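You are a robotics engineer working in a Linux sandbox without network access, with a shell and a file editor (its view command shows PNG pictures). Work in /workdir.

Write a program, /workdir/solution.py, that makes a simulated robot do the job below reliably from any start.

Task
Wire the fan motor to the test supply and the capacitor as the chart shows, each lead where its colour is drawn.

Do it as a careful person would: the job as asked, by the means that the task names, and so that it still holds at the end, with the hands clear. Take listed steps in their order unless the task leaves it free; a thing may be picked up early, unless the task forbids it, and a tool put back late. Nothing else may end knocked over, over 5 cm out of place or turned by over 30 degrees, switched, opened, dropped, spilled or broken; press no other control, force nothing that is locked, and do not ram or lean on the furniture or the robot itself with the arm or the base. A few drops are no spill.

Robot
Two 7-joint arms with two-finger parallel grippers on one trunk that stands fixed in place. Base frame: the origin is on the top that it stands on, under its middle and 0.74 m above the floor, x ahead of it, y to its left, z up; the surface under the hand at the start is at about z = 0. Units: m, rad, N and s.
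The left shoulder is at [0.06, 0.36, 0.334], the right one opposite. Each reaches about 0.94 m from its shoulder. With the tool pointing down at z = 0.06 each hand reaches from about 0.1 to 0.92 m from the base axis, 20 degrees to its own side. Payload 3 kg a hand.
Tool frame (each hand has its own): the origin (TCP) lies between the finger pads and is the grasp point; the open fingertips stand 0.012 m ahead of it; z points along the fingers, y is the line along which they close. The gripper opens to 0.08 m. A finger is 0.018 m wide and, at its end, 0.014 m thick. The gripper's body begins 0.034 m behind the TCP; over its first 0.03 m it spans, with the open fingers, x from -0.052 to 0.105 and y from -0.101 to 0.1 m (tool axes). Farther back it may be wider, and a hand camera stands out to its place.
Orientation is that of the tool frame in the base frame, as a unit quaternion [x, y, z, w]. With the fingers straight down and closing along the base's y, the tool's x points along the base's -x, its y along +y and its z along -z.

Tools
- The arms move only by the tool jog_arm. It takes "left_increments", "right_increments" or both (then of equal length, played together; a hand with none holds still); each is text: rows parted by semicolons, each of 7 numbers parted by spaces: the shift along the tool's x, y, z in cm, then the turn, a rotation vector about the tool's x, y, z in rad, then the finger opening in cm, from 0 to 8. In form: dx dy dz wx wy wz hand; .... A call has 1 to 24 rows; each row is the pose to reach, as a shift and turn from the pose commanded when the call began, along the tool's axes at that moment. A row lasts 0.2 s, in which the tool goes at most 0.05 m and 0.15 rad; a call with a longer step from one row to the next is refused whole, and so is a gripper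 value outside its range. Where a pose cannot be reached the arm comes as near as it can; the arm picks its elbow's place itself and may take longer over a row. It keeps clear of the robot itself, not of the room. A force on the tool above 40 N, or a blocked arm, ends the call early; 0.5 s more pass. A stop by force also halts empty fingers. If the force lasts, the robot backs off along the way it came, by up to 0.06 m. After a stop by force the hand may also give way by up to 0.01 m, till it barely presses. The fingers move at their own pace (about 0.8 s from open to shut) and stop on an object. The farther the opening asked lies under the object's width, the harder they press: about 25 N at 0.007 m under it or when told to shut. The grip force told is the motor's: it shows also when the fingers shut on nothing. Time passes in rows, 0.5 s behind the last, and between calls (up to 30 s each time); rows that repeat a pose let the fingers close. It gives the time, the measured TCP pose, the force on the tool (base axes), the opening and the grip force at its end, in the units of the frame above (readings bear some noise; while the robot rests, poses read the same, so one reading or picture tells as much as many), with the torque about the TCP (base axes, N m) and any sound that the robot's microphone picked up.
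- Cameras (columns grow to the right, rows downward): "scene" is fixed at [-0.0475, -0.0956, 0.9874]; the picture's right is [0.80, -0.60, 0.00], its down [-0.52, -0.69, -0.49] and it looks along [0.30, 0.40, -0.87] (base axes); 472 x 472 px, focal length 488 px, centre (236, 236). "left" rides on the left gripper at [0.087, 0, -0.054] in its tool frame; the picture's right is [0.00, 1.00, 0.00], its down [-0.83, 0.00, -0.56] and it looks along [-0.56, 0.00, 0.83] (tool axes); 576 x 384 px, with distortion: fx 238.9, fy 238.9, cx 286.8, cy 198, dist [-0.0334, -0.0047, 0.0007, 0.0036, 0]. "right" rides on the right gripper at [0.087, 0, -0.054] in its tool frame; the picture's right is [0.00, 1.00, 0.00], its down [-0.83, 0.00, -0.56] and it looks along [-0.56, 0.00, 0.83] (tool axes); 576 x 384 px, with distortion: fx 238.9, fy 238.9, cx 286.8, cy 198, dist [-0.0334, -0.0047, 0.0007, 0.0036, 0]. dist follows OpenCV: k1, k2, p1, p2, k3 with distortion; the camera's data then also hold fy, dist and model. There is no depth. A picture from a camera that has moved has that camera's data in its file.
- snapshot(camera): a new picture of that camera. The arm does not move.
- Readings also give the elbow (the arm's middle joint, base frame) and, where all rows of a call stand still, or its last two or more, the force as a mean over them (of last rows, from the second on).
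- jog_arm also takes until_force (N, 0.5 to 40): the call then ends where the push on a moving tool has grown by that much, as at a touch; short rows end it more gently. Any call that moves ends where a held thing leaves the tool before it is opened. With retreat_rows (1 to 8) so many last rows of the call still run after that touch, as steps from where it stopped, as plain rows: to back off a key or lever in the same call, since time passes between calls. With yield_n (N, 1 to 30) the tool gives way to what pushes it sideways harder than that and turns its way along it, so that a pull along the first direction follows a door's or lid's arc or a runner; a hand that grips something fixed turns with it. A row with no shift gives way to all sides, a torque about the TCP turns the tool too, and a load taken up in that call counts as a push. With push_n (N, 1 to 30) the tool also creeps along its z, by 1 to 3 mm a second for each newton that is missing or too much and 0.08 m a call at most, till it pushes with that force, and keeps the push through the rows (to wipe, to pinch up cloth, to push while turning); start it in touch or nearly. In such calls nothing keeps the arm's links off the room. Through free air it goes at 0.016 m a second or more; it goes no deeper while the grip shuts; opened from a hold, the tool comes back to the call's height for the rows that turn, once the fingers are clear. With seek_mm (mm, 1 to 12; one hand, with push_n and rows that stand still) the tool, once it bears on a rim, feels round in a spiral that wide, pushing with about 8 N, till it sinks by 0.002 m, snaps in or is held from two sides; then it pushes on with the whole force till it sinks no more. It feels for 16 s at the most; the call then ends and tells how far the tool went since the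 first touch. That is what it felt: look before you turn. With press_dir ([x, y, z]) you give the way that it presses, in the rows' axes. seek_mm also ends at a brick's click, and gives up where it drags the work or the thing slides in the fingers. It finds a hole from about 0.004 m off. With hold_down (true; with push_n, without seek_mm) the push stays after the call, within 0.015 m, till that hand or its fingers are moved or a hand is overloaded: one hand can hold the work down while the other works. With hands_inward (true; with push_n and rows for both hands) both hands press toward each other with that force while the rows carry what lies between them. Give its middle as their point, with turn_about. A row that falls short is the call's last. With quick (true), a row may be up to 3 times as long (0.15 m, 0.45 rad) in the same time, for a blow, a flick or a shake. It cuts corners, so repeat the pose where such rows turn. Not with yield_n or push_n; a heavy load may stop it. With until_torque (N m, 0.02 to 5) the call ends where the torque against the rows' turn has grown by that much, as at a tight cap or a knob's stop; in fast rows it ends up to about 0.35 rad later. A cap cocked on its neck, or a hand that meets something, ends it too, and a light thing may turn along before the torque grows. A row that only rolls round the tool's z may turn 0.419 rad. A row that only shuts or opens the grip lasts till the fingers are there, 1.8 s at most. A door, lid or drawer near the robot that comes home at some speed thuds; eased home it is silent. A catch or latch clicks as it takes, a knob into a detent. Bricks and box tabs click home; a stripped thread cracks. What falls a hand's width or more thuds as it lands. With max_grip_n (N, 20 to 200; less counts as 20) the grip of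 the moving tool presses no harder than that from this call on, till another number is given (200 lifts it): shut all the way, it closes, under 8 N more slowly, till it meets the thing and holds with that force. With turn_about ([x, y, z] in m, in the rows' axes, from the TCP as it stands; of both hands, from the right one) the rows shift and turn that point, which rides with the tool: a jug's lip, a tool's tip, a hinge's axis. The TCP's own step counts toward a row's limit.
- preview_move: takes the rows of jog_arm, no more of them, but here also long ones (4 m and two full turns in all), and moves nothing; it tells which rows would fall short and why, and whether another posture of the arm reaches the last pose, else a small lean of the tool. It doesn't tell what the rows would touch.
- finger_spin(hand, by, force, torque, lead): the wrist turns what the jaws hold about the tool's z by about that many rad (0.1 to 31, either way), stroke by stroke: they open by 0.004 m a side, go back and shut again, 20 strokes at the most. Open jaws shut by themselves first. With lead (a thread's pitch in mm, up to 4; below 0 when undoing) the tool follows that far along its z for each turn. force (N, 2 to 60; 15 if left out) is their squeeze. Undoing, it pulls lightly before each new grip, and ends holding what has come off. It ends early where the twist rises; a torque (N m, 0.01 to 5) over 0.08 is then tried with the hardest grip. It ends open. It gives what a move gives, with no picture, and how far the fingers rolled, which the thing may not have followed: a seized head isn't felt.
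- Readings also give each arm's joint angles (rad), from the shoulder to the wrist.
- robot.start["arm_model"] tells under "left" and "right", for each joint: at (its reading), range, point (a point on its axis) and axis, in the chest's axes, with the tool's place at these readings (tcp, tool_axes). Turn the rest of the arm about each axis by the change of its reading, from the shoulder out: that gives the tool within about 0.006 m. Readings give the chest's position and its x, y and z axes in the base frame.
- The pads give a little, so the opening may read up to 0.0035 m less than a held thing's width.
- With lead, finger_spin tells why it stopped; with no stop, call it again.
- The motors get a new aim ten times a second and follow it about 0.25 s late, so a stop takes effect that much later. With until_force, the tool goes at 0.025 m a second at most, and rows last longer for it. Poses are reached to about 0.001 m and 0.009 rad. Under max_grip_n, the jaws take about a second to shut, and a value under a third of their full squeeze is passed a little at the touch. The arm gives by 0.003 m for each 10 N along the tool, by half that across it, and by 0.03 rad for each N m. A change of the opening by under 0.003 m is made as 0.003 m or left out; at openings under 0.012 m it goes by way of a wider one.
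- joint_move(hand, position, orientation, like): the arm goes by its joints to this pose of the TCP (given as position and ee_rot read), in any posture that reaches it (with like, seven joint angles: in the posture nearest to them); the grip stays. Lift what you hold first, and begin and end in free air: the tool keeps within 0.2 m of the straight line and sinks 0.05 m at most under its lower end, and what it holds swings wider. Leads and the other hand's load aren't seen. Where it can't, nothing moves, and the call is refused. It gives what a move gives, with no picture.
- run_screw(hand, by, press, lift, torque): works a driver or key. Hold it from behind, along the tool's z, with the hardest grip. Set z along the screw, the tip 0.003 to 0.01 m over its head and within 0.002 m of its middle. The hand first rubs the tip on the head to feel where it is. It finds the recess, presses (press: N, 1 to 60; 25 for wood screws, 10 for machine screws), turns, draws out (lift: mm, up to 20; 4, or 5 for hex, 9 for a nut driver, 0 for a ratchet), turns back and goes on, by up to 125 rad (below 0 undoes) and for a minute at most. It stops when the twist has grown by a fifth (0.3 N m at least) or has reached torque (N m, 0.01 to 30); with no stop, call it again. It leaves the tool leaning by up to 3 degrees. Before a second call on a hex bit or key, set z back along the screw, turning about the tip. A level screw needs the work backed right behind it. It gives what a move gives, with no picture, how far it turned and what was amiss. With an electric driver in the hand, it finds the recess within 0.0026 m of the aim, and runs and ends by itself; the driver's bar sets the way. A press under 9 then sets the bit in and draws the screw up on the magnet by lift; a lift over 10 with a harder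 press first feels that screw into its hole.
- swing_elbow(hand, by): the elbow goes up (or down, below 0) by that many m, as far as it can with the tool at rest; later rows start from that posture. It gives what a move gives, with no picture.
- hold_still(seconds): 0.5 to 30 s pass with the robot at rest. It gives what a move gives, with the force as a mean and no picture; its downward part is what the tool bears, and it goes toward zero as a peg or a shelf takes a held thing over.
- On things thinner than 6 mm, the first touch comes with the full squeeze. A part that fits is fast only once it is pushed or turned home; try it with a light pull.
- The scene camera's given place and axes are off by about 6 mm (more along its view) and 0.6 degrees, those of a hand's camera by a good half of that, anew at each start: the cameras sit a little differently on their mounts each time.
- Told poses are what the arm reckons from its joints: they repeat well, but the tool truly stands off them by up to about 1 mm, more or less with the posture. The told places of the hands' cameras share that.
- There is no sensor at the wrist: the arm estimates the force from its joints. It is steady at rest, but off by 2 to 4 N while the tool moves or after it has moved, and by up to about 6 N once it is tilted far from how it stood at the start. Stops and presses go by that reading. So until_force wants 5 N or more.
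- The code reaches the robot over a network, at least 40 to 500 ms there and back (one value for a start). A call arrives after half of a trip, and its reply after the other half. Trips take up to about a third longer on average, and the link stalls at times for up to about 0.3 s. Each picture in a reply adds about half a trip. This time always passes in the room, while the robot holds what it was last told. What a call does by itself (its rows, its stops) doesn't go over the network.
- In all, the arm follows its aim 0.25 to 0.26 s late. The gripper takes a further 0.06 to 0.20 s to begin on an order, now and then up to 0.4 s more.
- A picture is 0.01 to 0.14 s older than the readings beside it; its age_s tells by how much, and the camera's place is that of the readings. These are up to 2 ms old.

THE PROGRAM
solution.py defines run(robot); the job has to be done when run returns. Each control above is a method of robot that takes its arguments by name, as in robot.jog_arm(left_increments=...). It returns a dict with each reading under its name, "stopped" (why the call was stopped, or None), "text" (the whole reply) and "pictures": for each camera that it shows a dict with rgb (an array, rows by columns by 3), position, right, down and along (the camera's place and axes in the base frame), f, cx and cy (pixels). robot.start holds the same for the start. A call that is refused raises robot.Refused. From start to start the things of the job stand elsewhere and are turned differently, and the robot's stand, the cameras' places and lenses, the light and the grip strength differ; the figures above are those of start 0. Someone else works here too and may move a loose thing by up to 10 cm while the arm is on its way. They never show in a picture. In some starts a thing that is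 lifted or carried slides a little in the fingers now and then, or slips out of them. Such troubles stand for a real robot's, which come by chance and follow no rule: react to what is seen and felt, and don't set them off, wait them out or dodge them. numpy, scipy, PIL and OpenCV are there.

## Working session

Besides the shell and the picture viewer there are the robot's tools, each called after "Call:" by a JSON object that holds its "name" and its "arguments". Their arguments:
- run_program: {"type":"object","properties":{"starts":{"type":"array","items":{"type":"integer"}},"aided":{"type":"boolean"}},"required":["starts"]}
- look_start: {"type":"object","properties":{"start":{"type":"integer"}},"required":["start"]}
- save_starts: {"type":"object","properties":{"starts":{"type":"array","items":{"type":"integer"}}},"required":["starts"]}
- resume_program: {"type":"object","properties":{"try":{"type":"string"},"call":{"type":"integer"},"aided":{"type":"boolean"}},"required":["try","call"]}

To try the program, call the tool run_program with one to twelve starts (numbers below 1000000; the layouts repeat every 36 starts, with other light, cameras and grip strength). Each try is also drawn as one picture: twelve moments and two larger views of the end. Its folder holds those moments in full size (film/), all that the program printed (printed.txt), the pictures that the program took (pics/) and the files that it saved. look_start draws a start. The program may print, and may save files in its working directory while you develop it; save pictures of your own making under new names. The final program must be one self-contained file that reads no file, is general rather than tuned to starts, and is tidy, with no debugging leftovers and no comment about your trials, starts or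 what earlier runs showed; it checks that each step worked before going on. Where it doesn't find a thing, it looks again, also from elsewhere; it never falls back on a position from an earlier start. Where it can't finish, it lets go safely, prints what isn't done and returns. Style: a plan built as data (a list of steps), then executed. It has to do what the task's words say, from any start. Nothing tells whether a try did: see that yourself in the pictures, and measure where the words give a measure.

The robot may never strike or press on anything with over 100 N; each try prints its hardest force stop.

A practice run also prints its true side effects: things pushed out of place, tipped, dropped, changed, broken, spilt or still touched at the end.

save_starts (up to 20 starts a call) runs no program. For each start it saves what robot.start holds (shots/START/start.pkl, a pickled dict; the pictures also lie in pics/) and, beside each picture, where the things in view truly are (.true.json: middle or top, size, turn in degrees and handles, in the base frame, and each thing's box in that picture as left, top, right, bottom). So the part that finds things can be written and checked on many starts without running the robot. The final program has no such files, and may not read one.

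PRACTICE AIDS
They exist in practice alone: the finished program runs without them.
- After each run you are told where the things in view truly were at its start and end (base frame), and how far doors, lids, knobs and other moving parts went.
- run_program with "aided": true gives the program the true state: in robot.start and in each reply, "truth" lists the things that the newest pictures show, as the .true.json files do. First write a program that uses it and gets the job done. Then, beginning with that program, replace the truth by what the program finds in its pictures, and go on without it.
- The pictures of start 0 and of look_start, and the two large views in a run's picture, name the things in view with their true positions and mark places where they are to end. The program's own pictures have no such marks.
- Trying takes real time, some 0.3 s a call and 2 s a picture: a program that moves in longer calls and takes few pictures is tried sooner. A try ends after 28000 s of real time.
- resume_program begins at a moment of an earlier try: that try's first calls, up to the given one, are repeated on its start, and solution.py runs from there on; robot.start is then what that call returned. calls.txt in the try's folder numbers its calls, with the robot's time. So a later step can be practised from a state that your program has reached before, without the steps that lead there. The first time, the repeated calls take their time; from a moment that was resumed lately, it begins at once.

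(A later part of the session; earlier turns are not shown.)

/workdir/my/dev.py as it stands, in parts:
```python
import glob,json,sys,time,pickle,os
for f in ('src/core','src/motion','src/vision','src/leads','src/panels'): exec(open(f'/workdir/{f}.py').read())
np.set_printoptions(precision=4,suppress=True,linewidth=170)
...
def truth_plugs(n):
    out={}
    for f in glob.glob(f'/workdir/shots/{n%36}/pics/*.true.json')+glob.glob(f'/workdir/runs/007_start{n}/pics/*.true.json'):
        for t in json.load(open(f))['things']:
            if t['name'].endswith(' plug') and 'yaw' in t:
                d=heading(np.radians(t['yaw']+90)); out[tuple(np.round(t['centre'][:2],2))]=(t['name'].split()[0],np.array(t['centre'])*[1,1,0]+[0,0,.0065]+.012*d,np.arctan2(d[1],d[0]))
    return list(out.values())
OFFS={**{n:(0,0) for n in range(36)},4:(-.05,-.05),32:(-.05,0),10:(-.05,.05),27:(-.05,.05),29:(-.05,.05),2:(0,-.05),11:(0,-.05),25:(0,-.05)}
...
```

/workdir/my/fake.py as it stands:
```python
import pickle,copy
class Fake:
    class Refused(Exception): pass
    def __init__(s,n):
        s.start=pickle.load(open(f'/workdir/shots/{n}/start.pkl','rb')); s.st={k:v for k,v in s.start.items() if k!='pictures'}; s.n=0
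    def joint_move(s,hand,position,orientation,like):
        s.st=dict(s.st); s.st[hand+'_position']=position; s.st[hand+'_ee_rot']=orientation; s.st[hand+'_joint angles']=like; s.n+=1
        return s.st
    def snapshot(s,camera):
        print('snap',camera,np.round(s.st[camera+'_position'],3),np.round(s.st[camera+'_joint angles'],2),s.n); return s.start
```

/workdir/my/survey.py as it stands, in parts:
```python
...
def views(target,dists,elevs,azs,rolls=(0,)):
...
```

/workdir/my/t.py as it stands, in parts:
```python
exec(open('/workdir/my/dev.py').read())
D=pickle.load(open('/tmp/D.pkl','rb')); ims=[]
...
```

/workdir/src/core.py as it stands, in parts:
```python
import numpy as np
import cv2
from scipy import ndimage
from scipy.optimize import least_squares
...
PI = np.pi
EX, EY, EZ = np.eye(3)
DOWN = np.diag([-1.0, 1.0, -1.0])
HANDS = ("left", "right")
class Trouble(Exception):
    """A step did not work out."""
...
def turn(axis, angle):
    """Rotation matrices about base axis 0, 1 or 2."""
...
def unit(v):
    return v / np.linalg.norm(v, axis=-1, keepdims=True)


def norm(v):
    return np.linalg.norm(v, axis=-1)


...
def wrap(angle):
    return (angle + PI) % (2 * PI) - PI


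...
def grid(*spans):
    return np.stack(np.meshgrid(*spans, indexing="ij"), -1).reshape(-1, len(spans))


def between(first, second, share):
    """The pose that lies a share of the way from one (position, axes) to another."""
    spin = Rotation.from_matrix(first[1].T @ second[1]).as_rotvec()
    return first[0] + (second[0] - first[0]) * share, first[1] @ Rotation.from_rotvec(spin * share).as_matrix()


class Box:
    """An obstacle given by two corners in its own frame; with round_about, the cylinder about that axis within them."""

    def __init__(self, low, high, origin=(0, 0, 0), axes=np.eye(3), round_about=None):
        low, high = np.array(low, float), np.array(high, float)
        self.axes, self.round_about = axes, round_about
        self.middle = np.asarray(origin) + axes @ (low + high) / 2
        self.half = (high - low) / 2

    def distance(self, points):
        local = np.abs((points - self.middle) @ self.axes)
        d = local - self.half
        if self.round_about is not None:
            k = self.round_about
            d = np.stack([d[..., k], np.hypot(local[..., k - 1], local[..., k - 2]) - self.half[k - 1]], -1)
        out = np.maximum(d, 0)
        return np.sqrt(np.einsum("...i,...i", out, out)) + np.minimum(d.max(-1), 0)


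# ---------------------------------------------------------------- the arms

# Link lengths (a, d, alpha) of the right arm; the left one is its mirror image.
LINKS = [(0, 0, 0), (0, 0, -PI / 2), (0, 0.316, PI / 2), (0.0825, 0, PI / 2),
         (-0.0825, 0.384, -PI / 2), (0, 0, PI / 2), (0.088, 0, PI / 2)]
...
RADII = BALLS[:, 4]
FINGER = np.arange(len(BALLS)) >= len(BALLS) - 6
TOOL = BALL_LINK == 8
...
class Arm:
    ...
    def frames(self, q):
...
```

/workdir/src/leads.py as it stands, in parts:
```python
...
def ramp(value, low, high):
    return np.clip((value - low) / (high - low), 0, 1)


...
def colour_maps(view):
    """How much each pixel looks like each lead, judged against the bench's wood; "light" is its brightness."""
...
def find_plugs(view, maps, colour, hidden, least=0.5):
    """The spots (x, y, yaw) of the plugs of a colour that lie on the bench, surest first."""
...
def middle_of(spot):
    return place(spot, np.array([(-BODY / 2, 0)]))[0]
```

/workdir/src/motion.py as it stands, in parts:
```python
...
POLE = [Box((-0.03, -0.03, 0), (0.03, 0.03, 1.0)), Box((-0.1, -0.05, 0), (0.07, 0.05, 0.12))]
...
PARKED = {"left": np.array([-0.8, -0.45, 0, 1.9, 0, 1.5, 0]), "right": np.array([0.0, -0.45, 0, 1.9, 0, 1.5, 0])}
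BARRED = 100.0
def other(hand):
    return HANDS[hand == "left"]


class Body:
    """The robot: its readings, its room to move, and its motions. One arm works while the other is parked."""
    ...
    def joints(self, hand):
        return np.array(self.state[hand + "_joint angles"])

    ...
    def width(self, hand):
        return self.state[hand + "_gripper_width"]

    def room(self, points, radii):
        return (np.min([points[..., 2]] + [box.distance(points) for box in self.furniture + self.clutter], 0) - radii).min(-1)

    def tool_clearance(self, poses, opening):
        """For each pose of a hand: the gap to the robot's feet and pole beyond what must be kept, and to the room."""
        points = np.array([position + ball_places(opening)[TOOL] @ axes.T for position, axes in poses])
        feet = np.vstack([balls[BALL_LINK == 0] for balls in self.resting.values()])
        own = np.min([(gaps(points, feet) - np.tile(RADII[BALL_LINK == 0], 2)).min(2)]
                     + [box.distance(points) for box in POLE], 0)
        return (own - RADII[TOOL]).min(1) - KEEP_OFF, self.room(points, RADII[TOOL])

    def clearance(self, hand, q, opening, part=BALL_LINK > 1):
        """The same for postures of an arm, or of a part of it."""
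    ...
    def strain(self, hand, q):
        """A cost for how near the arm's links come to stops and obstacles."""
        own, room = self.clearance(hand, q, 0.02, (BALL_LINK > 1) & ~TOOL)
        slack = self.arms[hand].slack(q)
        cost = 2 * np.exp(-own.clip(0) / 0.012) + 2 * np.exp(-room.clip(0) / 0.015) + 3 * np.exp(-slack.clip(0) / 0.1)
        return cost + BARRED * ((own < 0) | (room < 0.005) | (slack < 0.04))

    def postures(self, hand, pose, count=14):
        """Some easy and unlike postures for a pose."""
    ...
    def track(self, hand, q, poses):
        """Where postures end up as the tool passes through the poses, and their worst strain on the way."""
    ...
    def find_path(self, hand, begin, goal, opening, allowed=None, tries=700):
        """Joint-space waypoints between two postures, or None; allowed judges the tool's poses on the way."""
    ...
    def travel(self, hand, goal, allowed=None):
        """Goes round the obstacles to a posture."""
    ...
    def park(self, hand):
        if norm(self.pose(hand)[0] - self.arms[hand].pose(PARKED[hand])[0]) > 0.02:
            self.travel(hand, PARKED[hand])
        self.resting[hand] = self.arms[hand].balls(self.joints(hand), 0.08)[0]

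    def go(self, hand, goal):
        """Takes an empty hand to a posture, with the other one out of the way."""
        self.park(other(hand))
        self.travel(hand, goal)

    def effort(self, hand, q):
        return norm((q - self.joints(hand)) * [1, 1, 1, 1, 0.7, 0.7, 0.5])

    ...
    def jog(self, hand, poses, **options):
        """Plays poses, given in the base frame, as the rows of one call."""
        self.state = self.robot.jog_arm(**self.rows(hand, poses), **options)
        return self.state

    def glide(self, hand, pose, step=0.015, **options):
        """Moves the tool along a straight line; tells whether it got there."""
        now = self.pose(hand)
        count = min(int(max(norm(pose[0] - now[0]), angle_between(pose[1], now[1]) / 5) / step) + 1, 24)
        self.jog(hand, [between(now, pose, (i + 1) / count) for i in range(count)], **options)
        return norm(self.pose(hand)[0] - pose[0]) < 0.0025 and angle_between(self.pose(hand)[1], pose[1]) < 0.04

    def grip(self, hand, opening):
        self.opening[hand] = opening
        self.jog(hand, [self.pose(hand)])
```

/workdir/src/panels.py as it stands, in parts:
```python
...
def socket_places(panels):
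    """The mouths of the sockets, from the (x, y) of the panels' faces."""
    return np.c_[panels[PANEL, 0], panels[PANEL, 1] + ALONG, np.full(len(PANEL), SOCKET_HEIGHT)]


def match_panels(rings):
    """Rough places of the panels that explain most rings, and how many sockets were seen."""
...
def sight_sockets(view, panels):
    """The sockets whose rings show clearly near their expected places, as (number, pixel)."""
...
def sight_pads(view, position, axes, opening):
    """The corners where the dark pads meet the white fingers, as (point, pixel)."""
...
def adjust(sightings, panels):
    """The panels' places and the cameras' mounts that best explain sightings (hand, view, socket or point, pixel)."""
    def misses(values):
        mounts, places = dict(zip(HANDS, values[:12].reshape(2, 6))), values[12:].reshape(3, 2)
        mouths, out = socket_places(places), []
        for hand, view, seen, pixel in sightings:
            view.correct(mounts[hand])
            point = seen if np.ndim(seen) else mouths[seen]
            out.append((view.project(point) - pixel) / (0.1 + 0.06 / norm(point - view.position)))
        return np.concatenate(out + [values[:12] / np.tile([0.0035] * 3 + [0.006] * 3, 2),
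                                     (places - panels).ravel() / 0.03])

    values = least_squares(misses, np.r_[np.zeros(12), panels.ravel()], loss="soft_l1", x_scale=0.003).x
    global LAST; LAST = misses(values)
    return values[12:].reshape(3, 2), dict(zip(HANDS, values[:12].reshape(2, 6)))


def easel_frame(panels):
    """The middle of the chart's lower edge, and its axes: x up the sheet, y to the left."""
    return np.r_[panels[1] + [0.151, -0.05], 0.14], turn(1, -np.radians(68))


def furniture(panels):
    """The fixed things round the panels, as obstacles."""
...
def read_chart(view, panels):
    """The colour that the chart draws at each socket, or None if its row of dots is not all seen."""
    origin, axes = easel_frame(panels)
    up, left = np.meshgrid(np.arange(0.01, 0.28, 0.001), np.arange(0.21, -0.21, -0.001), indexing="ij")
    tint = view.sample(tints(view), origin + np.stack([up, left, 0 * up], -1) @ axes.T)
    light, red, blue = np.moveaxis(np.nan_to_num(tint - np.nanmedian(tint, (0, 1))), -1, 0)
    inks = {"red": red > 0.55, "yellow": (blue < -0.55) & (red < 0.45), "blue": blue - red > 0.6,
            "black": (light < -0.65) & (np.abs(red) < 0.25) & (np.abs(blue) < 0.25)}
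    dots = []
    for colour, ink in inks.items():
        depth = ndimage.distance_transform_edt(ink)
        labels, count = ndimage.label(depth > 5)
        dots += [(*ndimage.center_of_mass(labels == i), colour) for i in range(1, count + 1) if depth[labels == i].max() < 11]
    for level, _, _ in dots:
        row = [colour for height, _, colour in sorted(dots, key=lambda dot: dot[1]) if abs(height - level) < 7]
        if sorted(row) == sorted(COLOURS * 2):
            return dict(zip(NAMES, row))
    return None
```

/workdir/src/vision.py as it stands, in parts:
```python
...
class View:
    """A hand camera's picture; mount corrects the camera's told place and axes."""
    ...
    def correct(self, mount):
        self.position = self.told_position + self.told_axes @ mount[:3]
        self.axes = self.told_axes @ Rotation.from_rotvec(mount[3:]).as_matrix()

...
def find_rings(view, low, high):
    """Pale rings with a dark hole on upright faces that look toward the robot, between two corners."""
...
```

View /workdir/my/z.png

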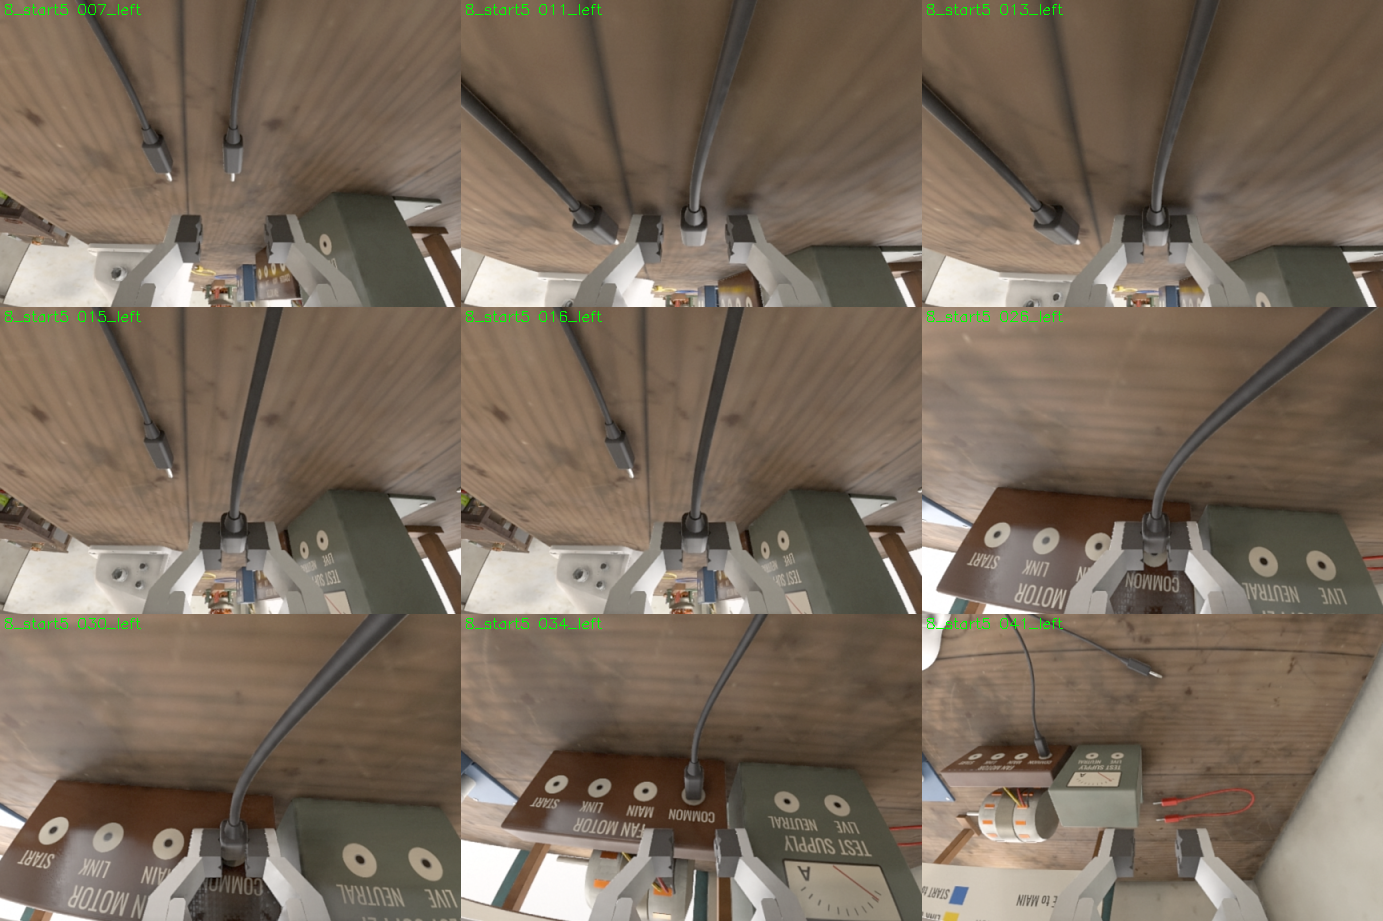

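```bash
cd /workdir && python - <<'E'
import re
s=open('src/core.py').read()
s=s.replace('''import numpy as np
import cv2
''','''from collections import namedtuple

import cv2
import numpy as np
''')
s=s.replace('''class Box:''','''def shifted(pose, shift):
    return pose[0] + shift, pose[1]


def withdrawn(pose, distance):
    return shifted(pose, -distance * pose[1][:, 2])


class Box:''')
s=s.replace('''        return np.sqrt(np.einsum("...i,...i", out, out)) + np.minimum(d.max(-1), 0)
''','''        return np.sqrt(np.einsum("...i,...i", out, out)) + np.minimum(d.max(-1), 0)

    def hides(self, eye, points):
        rays = (points - eye) @ self.axes + 1e-9
        hits = (np.array([-self.half, self.half])[:, None] - (eye - self.middle) @ self.axes) / rays
        return np.maximum(hits.min(0).max(1), 0) < np.minimum(hits.max(0).min(1), 1)
''')
open('src/core.py','w').write(s)
s=open('src/motion.py').read()
s=s.replace('''    def room(self, points, radii):
        return (np.min([points[..., 2]] + [box.distance(points) for box in self.furniture + self.clutter], 0) - radii).min(-1)
''','''    def room(self, points, radii, floor=0.0):
        """The gap between sets of balls and the room."""
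        heights = points[..., 2] - floor
        return (np.min([heights] + [box.distance(points) for box in self.furniture + self.clutter], 0) - radii).min(-1)
''')
s=s.replace("self.room(points, RADII[TOOL])","self.room(points, RADII[TOOL], -0.02 * FINGER[TOOL])")
open('src/motion.py','w').write(s)
E
cat > src/bench.py <<'E'


# ---------------------------------------------------------------- looking round

CAMERA = np.array([0.087, 0, -0.054])
CAMERA_DROP = np.radians(56)  # how far the camera looks down when the fingers point straight down
# Where the panels and the chart may stand, until they are found.
PANEL_AREA = [Box((0.2, 0.1, 0), (0.45, 0.77, 0.135)), Box((0, 0.15, -0.08), (0.32, 0.75, 0.02), (0.38, 0, 0.14), turn(1, -1.187)),
              Box((-2, 0.98, 0), (2, 2, 2)), Box((0.1, -0.9, 0), (0.9, -0.05, 0.27))]
# Places from which to look for the sockets, and where to aim.
SOCKET_VIEWS = (((0.05, 0.68, 0.18), (0.25, 0.58, 0.04)), ((0.06, 0.6, 0.15), (0.25, 0.53, 0.04)),
                ((0.11, 0.13, 0.2), (0.25, 0.25, 0.04)), ((0.08, 0.16, 0.16), (0.25, 0.27, 0.04)),
                ((0.02, 0.72, 0.14), (0.25, 0.64, 0.04)), ((0.1, 0.08, 0.15), (0.25, 0.22, 0.04)),
                ((0.03, 0.57, 0.2), (0.25, 0.5, 0.04)))
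SPOTS = grid(np.arange(-0.08, 0.6, 0.025), np.arange(-0.14, 1.0, 0.025), [HALF])
TETHER = 0.3  # how far apart the boots of a lead's plugs may be taken


def camera_pose(eye, yaw, drop, roll=0.0):
    """The tool's pose that puts its camera at the eye, looking along yaw and down by drop."""
    axes = turn(2, yaw) @ turn(1, drop) @ turn(0, roll) @ turn(1, -CAMERA_DROP) @ DOWN
    return eye - axes @ CAMERA, axes


def poses_to_see(eye, target):
    """Tool poses that show the target from about the eye, the truest first."""
    outward = np.sign(eye[1] - 0.36)
    poses = []
    for shift in ((0, 0, 0), (0, 0, 0.02), (0, 0.02 * outward, 0), (0, 0.03 * outward, 0.03), (-0.03, 0.03 * outward, 0.05)):
        place_of_eye = np.add(eye, shift)
        x, y, z = unit(target - place_of_eye)
        poses += [camera_pose(place_of_eye, np.arctan2(y, x), np.arcsin(-z) + tip, roll)
                  for tip in (0, 0.2, -0.2) for roll in (0, 0.3, -0.3)]
    return poses


def in_sight(pose, points):
    """How well a hand's camera shows points on the bench, from 0 to 1, if nothing stands between."""
    eye = pose[0] + pose[1] @ CAMERA
    ahead, side, up = ((points - eye) @ pose[1] @ DOWN @ turn(1, CAMERA_DROP)).T
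    framed = (np.abs(side) < 1.05 * ahead) & (up > -0.68 * ahead) & (up < 0.25 * ahead)
    return framed * ramp(norm(points - eye), 0.5, 0.2) * ramp(unit(eye - points)[:, 2], 0.45, 0.9)


def lying(spot):
    """The frame of a plug on the bench: at the front of its body, x along the pin."""
    return np.r_[spot[:2], HALF], turn(2, spot[2])


class Bench:
    """What is known of the bench, and the ways to find out more."""

    def __init__(self, body):
        self.body = body
        self.mounts = {hand: np.zeros(6) for hand in HANDS}
        self.views = [(hand, View(body.state["pictures"][hand])) for hand in HANDS]
        self.sightings = []
        self.panels = None
        self.chart = None
        self.loose = []
        self.seated = set()
        self.outlooks = []
        body.furniture = PANEL_AREA

    def mouth(self, socket):
        return socket_places(self.panels)[list(NAMES).index(socket)]

    def anchor(self, colour):
        """The boot of the plug of this colour that is already seated, if there is one."""
        return next((self.mouth(s) - (BODY + BOOT) * EX for s in self.seated if self.chart[s] == colour), None)

    def set_clutter(self, target=None):
        """Counts all plugs as obstacles, except the one at the target spot."""
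        self.body.clutter = (
            [Box((-BODY - BOOT - 0.01, -0.008, -0.012), (0, 0.008, 0.008), self.mouth(socket)) for socket in self.seated]
            + [Box((-BODY - BOOT / 2, -HALF, -HALF), (0, HALF, HALF), *lying(spot)) for _, spot in self.loose if spot is not target])

    def picture(self, hand):
        self.body.state = self.body.robot.snapshot(camera=hand)
        return View(self.body.state["pictures"][hand], self.mounts[hand])

    def look(self, hand, poses):
        """A picture from the first of the poses that the hand can get to, or None."""
        body = self.body
        body.park(other(hand))
        own, room = body.tool_clearance(poses, body.width(hand))
        for i in np.flatnonzero((own > 0.005) & (room > 0.012))[:40]:
            q = body.postures(hand, poses[i])
            if len(q):
                try:
                    body.travel(hand, q[(body.effort(hand, q) + body.strain(hand, q)).argmin()])
                    return self.picture(hand)
                except Trouble as why:
                    print(why)
        return None

    def survey(self):
        """Finds the sockets, and with their help how the cameras sit on the hands."""
        body, rings, pads = self.body, np.zeros((0, 3)), []
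        for hand in HANDS:
            body.grip(hand, 0.03)
        body.park("right")
        pads += self.pads("right", self.picture("right"))
        for count, (eye, target) in enumerate(SOCKET_VIEWS, 1):
            view = self.look("left", poses_to_see(eye, target))
            if view is None:
                continue
            self.views.append(("left", view))
            pads += self.pads("left", view)
            rings = np.vstack([rings] + [ring[0] for ring in find_rings(view, (0.15, 0.08), (0.36, 0.8))])
            if count < 4 or len(rings) < 4:
                continue
            panels = match_panels(rings)[0]
            for _ in range(3):
                sockets = [(hand, view, *seen) for hand, view in self.views[2:] for seen in sight_sockets(view, panels)]
                panels, mounts = adjust(sockets + pads, panels)
            if np.bincount([PANEL[seen[2]] for seen in sockets], minlength=3).min() >= 3:
                self.panels, self.mounts, body.furniture = panels, mounts, furniture(panels)
                for hand, view in self.views:
                    view.correct(mounts[hand])
                return
        raise Trouble("the sockets were not found")

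    def pads(self, hand, view):
        return [(hand, view, *seen) for seen in sight_pads(view, *self.body.pose(hand), self.body.width(hand))]

    def read_chart(self):
        origin, axes = easel_frame(self.panels)
        dots = origin + 0.18 * axes[:, 0]
        for shift in ((-0.24, 0, 0.08), (-0.2, -0.05, 0.14), (-0.2, 0.05, 0.14), (-0.26, -0.08, 0.0)):
            view = self.look("left", poses_to_see(dots + shift, dots + 0.04 * EZ))
            self.chart = view and read_chart(view, self.panels)
            if self.chart:
                return
        raise Trouble("the chart could not be read")

    def hidden(self, hand, view, points):
        """Which points lie behind furniture, seated plugs or the robot."""
        body = self.body
        balls = np.vstack([body.arms[hand].balls(body.joints(hand), body.width(hand))[0], body.resting[other(hand)]])
        radii = np.tile(RADII + 0.003 * FINGER, 2)
        keep = norm(balls - view.position) > radii + 0.025
        offsets, rays = balls[keep] - view.position, unit(points - view.position)
        along = np.clip(rays @ offsets.T, 0, norm(points - view.position)[:, None])
        behind = (norm(offsets - along[..., None] * rays[:, None]) < radii[keep]).any(1)
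        seated = [Box((-BODY - BOOT, -HALF, -HALF), (0, HALF, HALF), self.mouth(socket)) for socket in self.seated]
        return behind | np.any([box.hides(view.position, points) for box in body.furniture + POLE + seated], 0)

    def note(self, hand, view):
        """Takes note of the loose plugs in a picture; tells how well it shows each spot of the bench."""
        def hidden(points):
            return self.hidden(hand, view, points) | (norm(points - view.position) > 0.5)

        def shown(points):
            return in_sight(self.body.pose(hand), points) * ~hidden(points)

        maps = colour_maps(view)
        known, self.loose = self.loose, []
        for colour in COLOURS:
            count = 2 - sum(self.chart[socket] == colour for socket in self.seated)
            found = [spot for spot, _ in find_plugs(view, maps, colour, hidden, 0.55)] if count else []
            kept = [spot for name, spot in known if name == colour and shown(middle_of(spot)[None])[0] < 0.2
                    and all(norm(middle_of(spot) - middle_of(new)) > 0.03 for new in found)]
            self.loose += [(colour, spot) for spot in (found + kept)[:count]]
        self.set_clutter()
        return shown(SPOTS)

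    def spots(self, colour):
        return [spot for name, spot in self.loose if name == colour]

    def list_outlooks(self):
        """Poses from which the left hand can look down on the bench, with what each of them shows."""
        foot = self.body.arms["left"].shoulder * [1, 1, 0]
        screens = self.body.furniture + POLE + [Box((-0.07, -0.07, 0), (0.07, 0.07, 0.4), foot)]
        for eye in grid(np.arange(0.02, 0.5, 0.09), np.arange(0, 0.95, 0.09), (0.2, 0.3)):
            clear = ~np.any([box.hides(eye, SPOTS) for box in screens], 0)
            poses = [camera_pose(eye, yaw, drop) for yaw in np.arange(8) * PI / 4 for drop in (1.15, 1.55)]
            own, room = self.body.tool_clearance(poses, 0.03)
            self.outlooks += [(pose, in_sight(pose, SPOTS) * clear) for pose, free in zip(poses, (own > 0.03) & (room > 0.02)) if free]

    def search(self, colour, hint):
        """Looks for loose plugs of a colour, first round the hint, and from a new place each time."""
        if not self.outlooks:
            self.list_outlooks()
        anchor = self.anchor(colour)
        weight = 0.05 + np.exp(-norm(SPOTS[:, :2] - hint[:2]) ** 2 / 0.02)
        if anchor is not None:
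            weight *= norm(SPOTS - anchor) < TETHER + 0.1
        for _ in range(8):
            order = np.argsort([-shows @ weight for _, shows in self.outlooks])
            view = self.look("left", [self.outlooks[i][0] for i in order[:200]])
            if view is None:
                break
            weight = weight * (1 - 0.95 * ramp(self.note("left", view), 0, 0.4))
            yield self.spots(colour)
E
cat > src/task.py <<'E'


# ---------------------------------------------------------------- the job

# A way to hold a plug: with the camera over the cable (flip 0) or over the pin (flip 1), the fingers leaning
# toward the pin by pitch, so far back from the body's front, their tips reaching so far below its axis.
Hold = namedtuple("Hold", "flip pitch back dip")
# A way to take or set a plug: the tool's poses on the way in, postures for the first of them, and their costs.
Way = namedtuple("Way", "hand hold spot poses postures costs")

PLUG_HOLDS = [Hold(flip, np.radians(pitch), back, 0.004)
              for flip, pitches in ((0, (10, 18, 25, 31)), (1, (0, 6, 12, 20, 35)))
              for pitch in pitches for back in (0.012, 0.016, 0.02)]
MOVE_HOLDS = [Hold(flip, np.radians(pitch), 0.014, 0.004)
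              for flip, pitches in ((0, (-40, -20, 0, 25)), (1, (-25, 0, 20, 40))) for pitch in pitches]
OPEN, AJAR = 0.026, 0.02
HOVER = 0.06


def grasp(frame, hold):
    """The tool's pose that holds a plug."""
    rise = 0.012 * np.cos(hold.pitch) + 0.009 * abs(np.sin(hold.pitch)) - hold.dip
    return (frame[0] + frame[1] @ [-hold.back - rise * np.tan(hold.pitch), 0, rise],
            frame[1] @ turn(1, -hold.pitch) @ DOWN @ turn(2, PI * hold.flip))


def tightness(own, room):
    """A cost for small gaps between the tool and the robot or the room."""
    return 2 * np.exp(-own.clip(0) / 0.008) + 2 * np.exp(-room.clip(0) / 0.004) + BARRED * ((own < 0) | (room < 0.0005))


class Job:
    def __init__(self, robot):
        self.body = Body(robot)
        self.bench = Bench(self.body)
        self.held = None

    # ---- planning

    def way(self, hand, hold, spot, poses, cost):
        q = self.body.postures(hand, poses[0])
        if not len(q):
            return []
        steps = [between(a, b, share) for a, b in zip(poses, poses[1:]) for share in (0.34, 0.67, 1)]
        costs = self.body.track(hand, q, steps)[1] + cost + (hand == "right")
        return [Way(hand, hold, spot, poses, q[costs < BARRED], costs[costs < BARRED])] if costs.min() < BARRED else []

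    def ways_to_socket(self, hand, socket):
        """The best ways to push a plug into a socket, a few for each kind of hold."""
        self.bench.set_clutter()
        options = [(hold, roll, gap) for hold in PLUG_HOLDS for roll in np.radians(np.arange(-40, 41, 10)) for gap in (0.003, 0.008)]
        paths = []
        for hold, roll, gap in options:
            home = grasp((self.bench.mouth(socket), turn(0, roll)), hold)
            before = shifted(home, -(PIN + gap) * EX)
            paths.append([shifted(before, 0.035 * EZ), before, home])
        costs = tightness(*self.body.tool_clearance(sum(paths, []), AJAR)).reshape(-1, 3).max(1)
        costs += [0.5 * abs(roll) + 0.3 * (gap < 0.005) + 30 * abs(hold.back - 0.016) for hold, roll, gap in options]
        ways, tried = [], []
        for i in np.argsort(costs):
            hold, roll, _ = options[i]
            if costs[i] < BARRED and (hold[:2], roll) not in tried and sum(way.hold[:2] == hold[:2] for way in ways) < 2:
                tried.append((hold[:2], roll))
                ways += self.way(hand, hold, None, paths[i], costs[i])
        return ways

    def ways_to_spot(self, hand, spot, holds):
        """The ways to take a plug off the bench, or to lay it there."""
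        self.bench.set_clutter(spot)
        ways = []
        for hold in holds:
            pose = grasp(lying(spot), hold)
            paths = [[withdrawn(pose, HOVER), pose], [shifted(pose, HOVER * EZ), pose]]
            costs = [tightness(*self.body.tool_clearance([between(*path, share) for share in (0, 0.5, 1)], OPEN)).max() for path in paths]
            if min(costs) < BARRED:
                ways += self.way(hand, hold, spot, paths[np.argmin(costs)], min(costs))
        return ways

    def carrying(self, colour, hold):
        """A judge of the tool's poses while it carries a plug: low, clear of the room, and with slack in the lead."""
        position, axes = grasp((np.zeros(3), np.eye(3)), hold)
        ends = (np.array([PIN, 0, -BODY - BOOT])[:, None] * EX - position) @ axes
        anchor = self.bench.anchor(colour)

        def allowed(positions, frames):
            points = positions[:, None] + ends @ np.swapaxes(frames, 1, 2)
            fine = (self.body.room(points, 0.001) > 0) & (positions[:, 2] < 0.26) & (frames[:, 2, 2] < -0.3)
            return fine if anchor is None else fine & (norm(points[:, 2] - anchor) < TETHER)
        return allowed

    def route(self, colour, takes, sets):
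        """The best way to take a plug and way to set it that can be joined, each with one posture, or None."""
        body, pairs = self.body, []
        for take in takes:
            for put in sets:
                if (take.hand, take.hold) == (put.hand, put.hold):
                    costs = ((take.costs + 0.1 * body.effort(take.hand, take.postures))[:, None] + put.costs
                             + 0.7 * norm(take.postures[:, None] - put.postures))
                    i, j = np.unravel_index(costs.argmin(), costs.shape)
                    pairs.append((costs[i, j], take._replace(postures=take.postures[i]), put._replace(postures=put.postures[j])))
        for cost, take, put in sorted(pairs, key=lambda pair: pair[0])[:6]:
            self.bench.set_clutter(take.spot)
            path = body.find_path(take.hand, take.postures, put.postures, 0.013, self.carrying(colour, take.hold), 300)
            print("DBG route", colour, take.hand, take.hold.flip, round(np.degrees(take.hold.pitch)), take.hold.back, "cost", round(cost, 1), "path", path and len(path))
            if path:
                return take, put
        return None

    def route_to_socket(self, colour, socket, spots):
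        for hand in HANDS:
            with self.body.alone(hand):
                sets = self.ways_to_socket(hand, socket)
                takes = [way for spot in spots for way in self.ways_to_spot(hand, spot, {way.hold for way in sets})]
                route = self.route(colour, takes, sets)
            if route:
                return route
        return None

    # ---- acting

    def pick(self, colour, way):
        """Looks at the plug from close by, takes it and lifts it."""
        body, bench, hand = self.body, self.bench, way.hand
        bench.set_clutter()
        body.go(hand, way.postures)
        body.grip(hand, OPEN)
        bench.note(hand, bench.picture(hand))
        spot = min(bench.spots(colour), key=lambda seen: norm(middle_of(seen) - middle_of(way.spot)), default=None)
        if spot is None or norm(spot[:2] - way.spot[:2]) > 0.02 or abs(wrap(spot[2] - way.spot[2])) > 0.3:
            raise Trouble(f"the {colour} plug is not where it was")
        bench.set_clutter(spot)
        pose = grasp(lying(spot), way.hold)
        above = shifted(pose, 0.3 * (way.poses[0][0] - way.poses[1][0]))
        if tightness(*body.tool_clearance([above, pose], AJAR)).max() > BARRED:
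            raise Trouble(f"there is no room to take the {colour} plug")
        if not (body.glide(hand, above) and body.glide(hand, pose, 0.005, until_force=10)):
            body.glide(hand, way.poses[0])
            raise Trouble(f"the fingers did not get down to the {colour} plug")
        body.grip(hand, 0)
        self.held = hand, colour, way.hold
        bench.loose = [(name, seen) for name, seen in bench.loose if seen is not spot]
        DEBUG(self, "grip")
        self.check_grip()
        body.glide(hand, way.poses[0])
        self.check_grip()

    def check_grip(self):
        hand, colour, _ = self.held
        if not 0.0105 < self.body.width(hand) < 0.0145:
            raise Trouble(f"the fingers do not hold the {colour} plug")

    def carry(self, way):
        hand, colour, hold = self.held
        self.body.travel(hand, way.postures, self.carrying(colour, hold))
        self.check_grip()

    def push_in(self, socket, way):
        body, hand = self.body, way.hand
        gate, before, home = way.poses
        if not (body.glide(hand, before, 0.01) or body.glide(hand, before)):
            raise Trouble(f"the hand did not get before {socket}")
        DEBUG(self, "before")
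        reply = body.jog(hand, [body.pose(hand)] * 3, push_n=30, seek_mm=4, press_dir=(EX @ body.pose(hand)[1]).tolist())
        print("DBG push", socket, ((body.pose(hand)[0] - home[0]) * 1000).round(1), "snap" in reply["text"], (reply["stopped"] or "")[:90])
        if "snap" not in reply["text"]:
            body.glide(hand, before, 0.005)
            body.glide(hand, gate)
            raise Trouble(f"the plug did not snap into {socket}")
        self.release(shifted(body.pose(hand), gate[0] - before[0] - 0.008 * EX))
        self.bench.seated.add(socket)

    def release(self, away):
        hand = self.held[0]
        self.body.grip(hand, AJAR)
        self.held = None
        self.body.glide(hand, away)

    def plug_in(self, socket):
        bench = self.bench
        colour = bench.chart[socket]
        for _ in range(5):
            hint = np.mean(bench.spots(colour) or [bench.mouth(socket)], 0)
            try:
                spots = next((spots for spots in bench.search(colour, hint) if spots), None)
                if spots is None:
                    break
                route = self.route_to_socket(colour, socket, spots)
                if route is None:
                    print("no route", socket, np.round(spots, 3).tolist())
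                    break
                self.pick(colour, route[0])
                self.carry(route[1])
                self.push_in(socket, route[1])
                return
            except Trouble as why:
                print(why)
                if self.held:
                    self.release(shifted(self.body.pose(self.held[0]), 0.02 * EZ))
        print(f"no {colour} plug is in {socket}")


def run(robot):
    job = Job(robot)
    job.bench.survey()
    job.bench.read_chart()
    DEBUG(job, "survey")
    for socket in ("FEED", "LINK", "OUT", "START", "LIVE", "MAIN", "NEUTRAL", "COMMON"):
        job.plug_in(socket)
    for hand in HANDS:
        job.body.park(hand)
    DEBUG(job, "end")
E
python - <<'E'
s=open('/workdir/src/motion.py').read()
s=s.replace('''    def go(self, hand, goal):''','''    @contextmanager
    def alone(self, hand):
        """For planning: takes the other arm as parked."""
        idle = other(hand)
        kept, self.resting[idle] = self.resting[idle], self.arms[idle].balls(PARKED[idle], 0.08)[0]
        yield
        self.resting[idle] = kept

    def go(self, hand, goal):''')
open('/workdir/src/motion.py','w').write(s)
s=open('/workdir/src/core.py').read()
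s=s.replace("from collections import namedtuple\n","from collections import namedtuple\nfrom contextlib import contextmanager\n")
open('/workdir/src/core.py','w').write(s)
s=open('/workdir/my/dev.py').read()
s=s.replace("'src/panels')","'src/panels','src/bench','src/task')")
s+='''
def DEBUG(*a): pass
def true_panels(n):
    ox,oy=OFFS[n%36]; return np.array([[.26+ox,.645+oy],[.26+ox,.49+oy],[.26+ox,.225+oy]])
CHART=dict(LIVE='red',MAIN='red',NEUTRAL='black',COMMON='black',LINK='yellow',FEED='yellow',START='blue',OUT='blue')
exec(open('/workdir/my/fake.py').read())
def fake_job(n):
    j=Job(Fake(n%36)); j.bench.panels=true_panels(n); j.body.furniture=furniture(j.bench.panels); j.bench.chart=CHART
    j.bench.loose=[(c,np.r_[f[:2],y]) for c,f,y in truth_plugs(n)]
    return j
'''
open('/workdir/my/dev.py','w').write(s)
E
cat > my/t1.py <<'E'
exec(open('/workdir/my/dev.py').read())
j=fake_job(0); b=j.body
for h in HANDS: print(h,b.arms[h].pose(PARKED[h])[0],b.arms[h].pose(PARKED[h])[1][:,2],b.clearance(h,PARKED[h],.03))
b.park('right')
print([(c,s.round(3)) for c,s in j.bench.loose])
for sock in ("FEED", "LINK", "OUT", "START", "LIVE", "MAIN", "NEUTRAL", "COMMON"):
    t=time.time()
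    for h in HANDS:
      with b.alone(h):
        W=j.ways_to_socket(h,sock)
      W.sort(key=lambda w:w.costs.min())
      print(sock,h,round(time.time()-t,1),[(w.hold.flip,round(np.degrees(w.hold.pitch)),w.hold.back,round(np.degrees(np.arcsin(-w.poses[0][1][1,2]/-np.cos(w.hold.pitch)))),len(w.costs),round(w.costs.min(),1)) for w in W[:6]])
    j.bench.seated.add(sock)
E
OMP_NUM_THREADS=1 python my/t1.py
```

```text
left [0.3623 0.6712 0.5961] [ 0.1327  0.1366 -0.9817] (array([0.1242]), array([0.2182]))
right [ 0.4939 -0.3601  0.5961] [ 0.1904 -0.     -0.9817] (array([0.1242]), array([0.1544]))
[('red', array([ 0.259,  0.745, -1.449])), ('red', array([ 0.311,  0.752, -1.449])), ('yellow', array([0.122, 0.107, 1.169])), ('yellow', array([0.17 , 0.087, 1.169])), ('blue', array([0.171, 0.224, 2.217])), ('blue', array([0.212, 0.255, 2.217]))]
FEED left 0.3 [(0, 10, 0.02, 10, 5, np.float64(1.3)), (0, 10, 0.016, 20, 4, np.float64(1.4)), (0, 18, 0.016, 20, 1, np.float64(2.4))]
FEED right 0.7 [(0, 25, 0.016, 30, 4, np.float64(1.6)), (1, 20, 0.016, 40, 6, np.float64(1.6)), (0, 31, 0.016, 30, 5, np.float64(1.9)), (0, 18, 0.02, 30, 6, np.float64(2.1)), (1, 20, 0.016, 20, 2, np.float64(2.2)), (1, 12, 0.016, 40, 7, np.float64(2.2))]
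LINK left 0.3 [(0, 18, 0.016, -20, 9, np.float64(1.0)), (1, 20, 0.02, -20, 10, np.float64(1.3)), (0, 10, 0.016, -10, 3, np.float64(1.5)), (0, 10, 0.016, -20, 9, np.float64(1.6)), (0, 25, 0.012, -20, 8, np.float64(1.6)), (0, 25, 0.016, -30, 5, np.float64(1.8))]
LINK right 0.5 []
OUT left 0.4 [(0, 10, 0.016, 10, 11, np.float64(0.8)), (0, 18, 0.016, 10, 2, np.float64(1.4)), (1, 20, 0.016, 10, 2, np.float64(1.7)), (0, 10, 0.016, 0, 6, np.float64(2.0)), (0, 18, 0.02, 40, 4, np.float64(2.2)), (1, 12, 0.016, 20, 3, np.float64(2.2))]
OUT right 0.9 [(1, 20, 0.016, 20, 3, np.float64(1.4)), (1, 12, 0.016, 20, 4, np.float64(1.5)), (0, 18, 0.016, 30, 6, np.float64(1.5)), (1, 12, 0.02, 30, 8, np.float64(1.5)), (1, 35, 0.016, 20, 6, np.float64(1.6)), (0, 10, 0.02, 30, 9, np.float64(1.6))]
START left 0.2 [(1, 6, 0.016, -10, 3, np.float64(3.8)), (1, 0, 0.02, 30, 2, np.float64(6.2))]
START right 0.4 []
LIVE left 0.3 [(1, 35, 0.016, 0, 14, np.float64(0.3)), (1, 35, 0.016, -10, 14, np.float64(0.4)), (1, 20, 0.016, -40, 11, np.float64(0.7)), (0, 31, 0.02, -10, 14, np.float64(0.9)), (0, 31, 0.02, 0, 13, np.float64(0.9)), (1, 12, 0.016, -40, 11, np.float64(1.0))]
LIVE right 0.4 []
MAIN left 0.3 [(0, 10, 0.02, -10, 8, np.float64(0.9)), (0, 25, 0.016, -20, 7, np.float64(0.9)), (0, 18, 0.016, -10, 8, np.float64(0.9)), (1, 35, 0.016, -20, 8, np.float64(1.1)), (1, 20, 0.016, -10, 10, np.float64(1.1)), (0, 31, 0.016, -20, 7, np.float64(1.1))]
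MAIN right 0.5 []
NEUTRAL left 0.3 [(1, 35, 0.016, 10, 12, np.float64(0.6)), (1, 35, 0.016, 0, 14, np.float64(0.6)), (0, 31, 0.02, 0, 12, np.float64(0.7)), (0, 31, 0.02, 10, 12, np.float64(1.0)), (1, 20, 0.016, 0, 14, np.float64(1.1)), (1, 20, 0.016, 10, 12, np.float64(1.7))]
NEUTRAL right 0.4 []
COMMON left 0.4 [(1, 35, 0.016, -10, 10, np.float64(0.6)), (0, 25, 0.016, -10, 7, np.float64(0.6)), (0, 31, 0.016, -10, 8, np.float64(0.7)), (1, 20, 0.016, -10, 11, np.float64(0.7)), (0, 18, 0.016, -10, 9, np.float64(0.7)), (0, 10, 0.016, 0, 9, np.float64(0.8))]
COMMON right 0.5 []
```

```bash
cd /workdir && cat > my/t2.py <<'E'
exec(open('/workdir/my/dev.py').read())
import builtins
for n in map(int,sys.argv[1:]):
    j=fake_job(n); b=j.body; b.park('right'); out=[]; t=time.time()
    P=print; print=lambda *a:None
    for sock in ("FEED", "LINK", "OUT", "START", "LIVE", "MAIN", "NEUTRAL", "COMMON"):
        c=CHART[sock]; S=j.bench.spots(c)
        if not S: out.append(sock[:2]+':?'); j.bench.seated.add(sock); continue
        r=j.route_to_socket(c,sock,S)
        if r: sp=r[0].spot; out.append(f"{sock[:2]}:{r[0].hand[0]}{r[0].hold.flip}/{np.degrees(r[0].hold.pitch):.0f}")
        else:
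            k=[]
            for h in HANDS:
                with b.alone(h): k.append(sum(len(j.ways_to_spot(h,s,MOVE_HOLDS)) for s in S))
            out.append(f"{sock[:2]}:--{k[0]},{k[1]}"); sp=S[0]
        j.bench.loose=[(a,s) for a,s in j.bench.loose if s is not sp]; j.bench.seated.add(sock)
    print=P
    print(n,OFFS[n],' '.join(f'{o:9}' for o in out),round(time.time()-t),flush=True)
E
(OMP_NUM_THREADS=1 python my/t2.py $(seq 0 17) > /tmp/a.txt 2>&1 &  OMP_NUM_THREADS=1 python my/t2.py $(seq 18 35) > /tmp/b.txt 2>&1; wait); cat /tmp/a.txt /tmp/b.txt
```

```text
0 (0, 0) FE:--5,5  LI:--5,5  OU:--0,0  ST:--0,0  LI:l1/35  MA:l0/10  NE:?      CO:?      5
1 (0, 0) FE:l0/18  LI:l0/18  OU:l0/10  ST:--6,6  LI:l1/35  MA:l0/10  NE:l1/35  CO:l1/20  9
2 (0, -0.05) FE:--0,0  LI:?      OU:l1/20  ST:r1/0   LI:l1/20  MA:?      NE:l1/35  CO:l0/10  7
3 (0, 0) FE:?      LI:?      OU:l0/10  ST:--4,4  LI:l1/20  MA:l1/20  NE:l1/35  CO:l1/20  7
4 (-0.05, -0.05) FE:--0,0  LI:?      OU:l1/6   ST:--3,2  LI:l1/20  MA:--3,0  NE:?      CO:?      3
5 (0, 0) FE:?      LI:?      OU:l0/10  ST:l1/6   LI:l1/20  MA:l0/18  NE:l1/35  CO:l1/20  7
6 (0, 0) FE:l0/18  LI:--2,2  OU:l0/10  ST:--6,6  LI:l1/20  MA:l0/10  NE:l1/35  CO:--0,0  11
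7 (0, 0) FE:--7,7  LI:--5,5  OU:l0/10  ST:--4,3  LI:?      MA:?      NE:?      CO:?      3
8 (0, 0) FE:l0/10  LI:--1,1  OU:l0/10  ST:--6,6  LI:l1/20  MA:l0/10  NE:l1/20  CO:--0,0  8
9 (0, 0) FE:?      LI:?      OU:?      ST:?      LI:l1/20  MA:l0/10  NE:?      CO:?      2
10 (-0.05, 0.05) FE:--1,4  LI:--1,3  OU:r0/10  ST:--6,6  LI:l1/35  MA:?      NE:?      CO:?      5
11 (0, -0.05) FE:--2,0  LI:--1,0  OU:l1/12  ST:r1/0   LI:l1/20  MA:l1/35  NE:?      CO:?      6
12 (0, 0) FE:l0/10  LI:l0/10  OU:l0/10  ST:--5,5  LI:l1/35  MA:l0/10  NE:?      CO:?      7
13 (0, 0) FE:?      LI:?      OU:l0/10  ST:--6,6  LI:l1/20  MA:--0,0  NE:l1/35  CO:l1/20  7
14 (0, 0) FE:?      LI:?      OU:l0/10  ST:l1/6   LI:l1/35  MA:l0/10  NE:l1/35  CO:l1/20  7
15 (0, 0) FE:l0/10  LI:--5,5  OU:l0/10  ST:--4,4  LI:?      MA:?      NE:l1/35  CO:?      6
16 (0, 0) FE:l0/10  LI:l0/10  OU:l0/10  ST:--1,1  LI:l1/35  MA:l0/10  NE:l1/35  CO:l1/20  8
17 (0, 0) FE:l0/10  LI:l0/10  OU:l1/20  ST:?      LI:l1/35  MA:l0/10  NE:l1/35  CO:l1/20  9
18 (0, 0) FE:l0/10  LI:--6,5  OU:l0/10  ST:--6,6  LI:l1/20  MA:l0/10  NE:l1/35  CO:l0/10  11
19 (0, 0) FE:r1/35  LI:--0,0  OU:l0/10  ST:--4,4  LI:l1/20  MA:l0/10  NE:l1/20  CO:l1/20  9
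20 (0, 0) FE:--0,0  LI:?      OU:?      ST:?      LI:l1/20  MA:l0/10  NE:l1/35  CO:l1/20  5
21 (0, 0) FE:?      LI:?      OU:l0/10  ST:l1/6   LI:l1/35  MA:l0/25  NE:l1/35  CO:l1/20  7
22 (0, 0) FE:?      LI:?      OU:l0/10  ST:--4,4  LI:l1/35  MA:?      NE:?      CO:?      3
23 (0, 0) FE:l0/10  LI:--4,4  OU:l0/10  ST:--3,3  LI:l1/20  MA:l0/10  NE:?      CO:?      7
24 (0, 0) FE:l0/10  LI:--4,2  OU:l1/20  ST:--3,3  LI:l1/20  MA:l0/10  NE:?      CO:?      5
25 (0, -0.05) FE:?      LI:?      OU:?      ST:?      LI:l1/20  MA:l0/18  NE:--4,0  CO:--0,0  3
26 (0, 0) FE:l0/10  LI:--0,0  OU:l0/10  ST:--3,3  LI:l1/20  MA:l0/10  NE:l1/35  CO:?      7
27 (-0.05, 0.05) FE:--0,0  LI:--0,0  OU:r1/12  ST:--4,4  LI:l1/35  MA:--0,0  NE:l1/35  CO:l1/20  8
28 (0, 0) FE:l0/18  LI:--0,0  OU:l0/10  ST:--5,6  LI:l1/35  MA:l0/25  NE:l1/35  CO:l1/20  9
29 (-0.05, 0.05) FE:--0,0  LI:--0,0  OU:r0/10  ST:?      LI:l1/35  MA:l0/31  NE:l1/35  CO:l1/20  6
30 (0, 0) FE:l0/10  LI:--3,3  OU:l0/10  ST:--6,6  LI:l1/35  MA:l0/10  NE:l1/35  CO:?      10
31 (0, 0) FE:l0/10  LI:--0,0  OU:l1/20  ST:--0,0  LI:l1/35  MA:l1/35  NE:?      CO:?      5
32 (-0.05, 0) FE:--0,0  LI:--0,0  OU:l1/12  ST:?      LI:l1/20  MA:l0/31  NE:l1/35  CO:l1/20  6
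33 (0, 0) FE:?      LI:?      OU:l0/10  ST:--4,4  LI:--1,0  MA:--0,0  NE:l1/35  CO:l1/20  4
34 (0, 0) FE:?      LI:?      OU:l0/10  ST:--5,4  LI:l0/31  MA:l0/25  NE:l1/35  CO:--0,0  6
35 (0, 0) FE:--1,1  LI:--0,0  OU:l0/10  ST:--5,5  LI:l1/20  MA:l0/10  NE:l1/20  CO:l0/10  8
```

```bash
cd /workdir && cat > my/debug.py <<'E'
import json,builtins
_log=open('log.txt','w')
def LOG(*a): builtins.print(*a,file=_log,flush=True)
def print(*a,**k):
    LOG(*a)
    if not str(a[0]).startswith('DBG'): builtins.print(*a,**k)
def DEBUG(job,tag):
    b=job.body; be=job.bench
    if tag=='survey':
        LOG('panels',be.panels.round(4).tolist(),'mounts',{h:(m*1000).round(1).tolist() for h,m in be.mounts.items()},'t',b.state['time_s'],''.join(c[0] for c in be.chart.values()))
        json.dump({'panels':be.panels.tolist(),'mounts':{h:m.tolist() for h,m in be.mounts.items()}},open('cal.json','w'))
    if tag in('grip','before') and 'truth' in b.state:
        hand,colour,hold=job.held[:3]
        r=b.robot.snapshot(camera=hand); p,a=b.pose(hand); p0,a0=grasp((np.zeros(3),np.eye(3)),hold); F=a@a0.T; o=p-F@p0
        T=[t for t in r['truth'] if t['name']==colour+' plug']
        if T:
            t=min(T,key=lambda t:norm(np.array(t['centre'])-p))
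            LOG('  ',tag,'inhand',((np.array(t['centre'])-o)@F*1000+[12,0,0]).round(1),'tilt',t.get('tilt'),'w',b.width(hand),'t',r['time_s'])
        else: LOG('  ',tag,'no truth')
    if tag=='end': LOG('end',b.state['time_s'],sorted(be.seated))
E
cat > solution.py <<'E'
for f in ('src/core','src/motion','src/vision','src/leads','src/panels','src/bench','src/task','my/debug'): exec(compile(open(f'/workdir/{f}.py').read(),f,'exec'))
E
python - <<'E'
s=open('/workdir/src/panels.py').read()
s=s.replace("labels, count = ndimage.label(depth > 5)","labels, count = ndimage.label(depth > 4.5)").replace("    global LAST; LAST = misses(values)\n","")
open('/workdir/src/panels.py','w').write(s)
E
```

```text
(no output)
```

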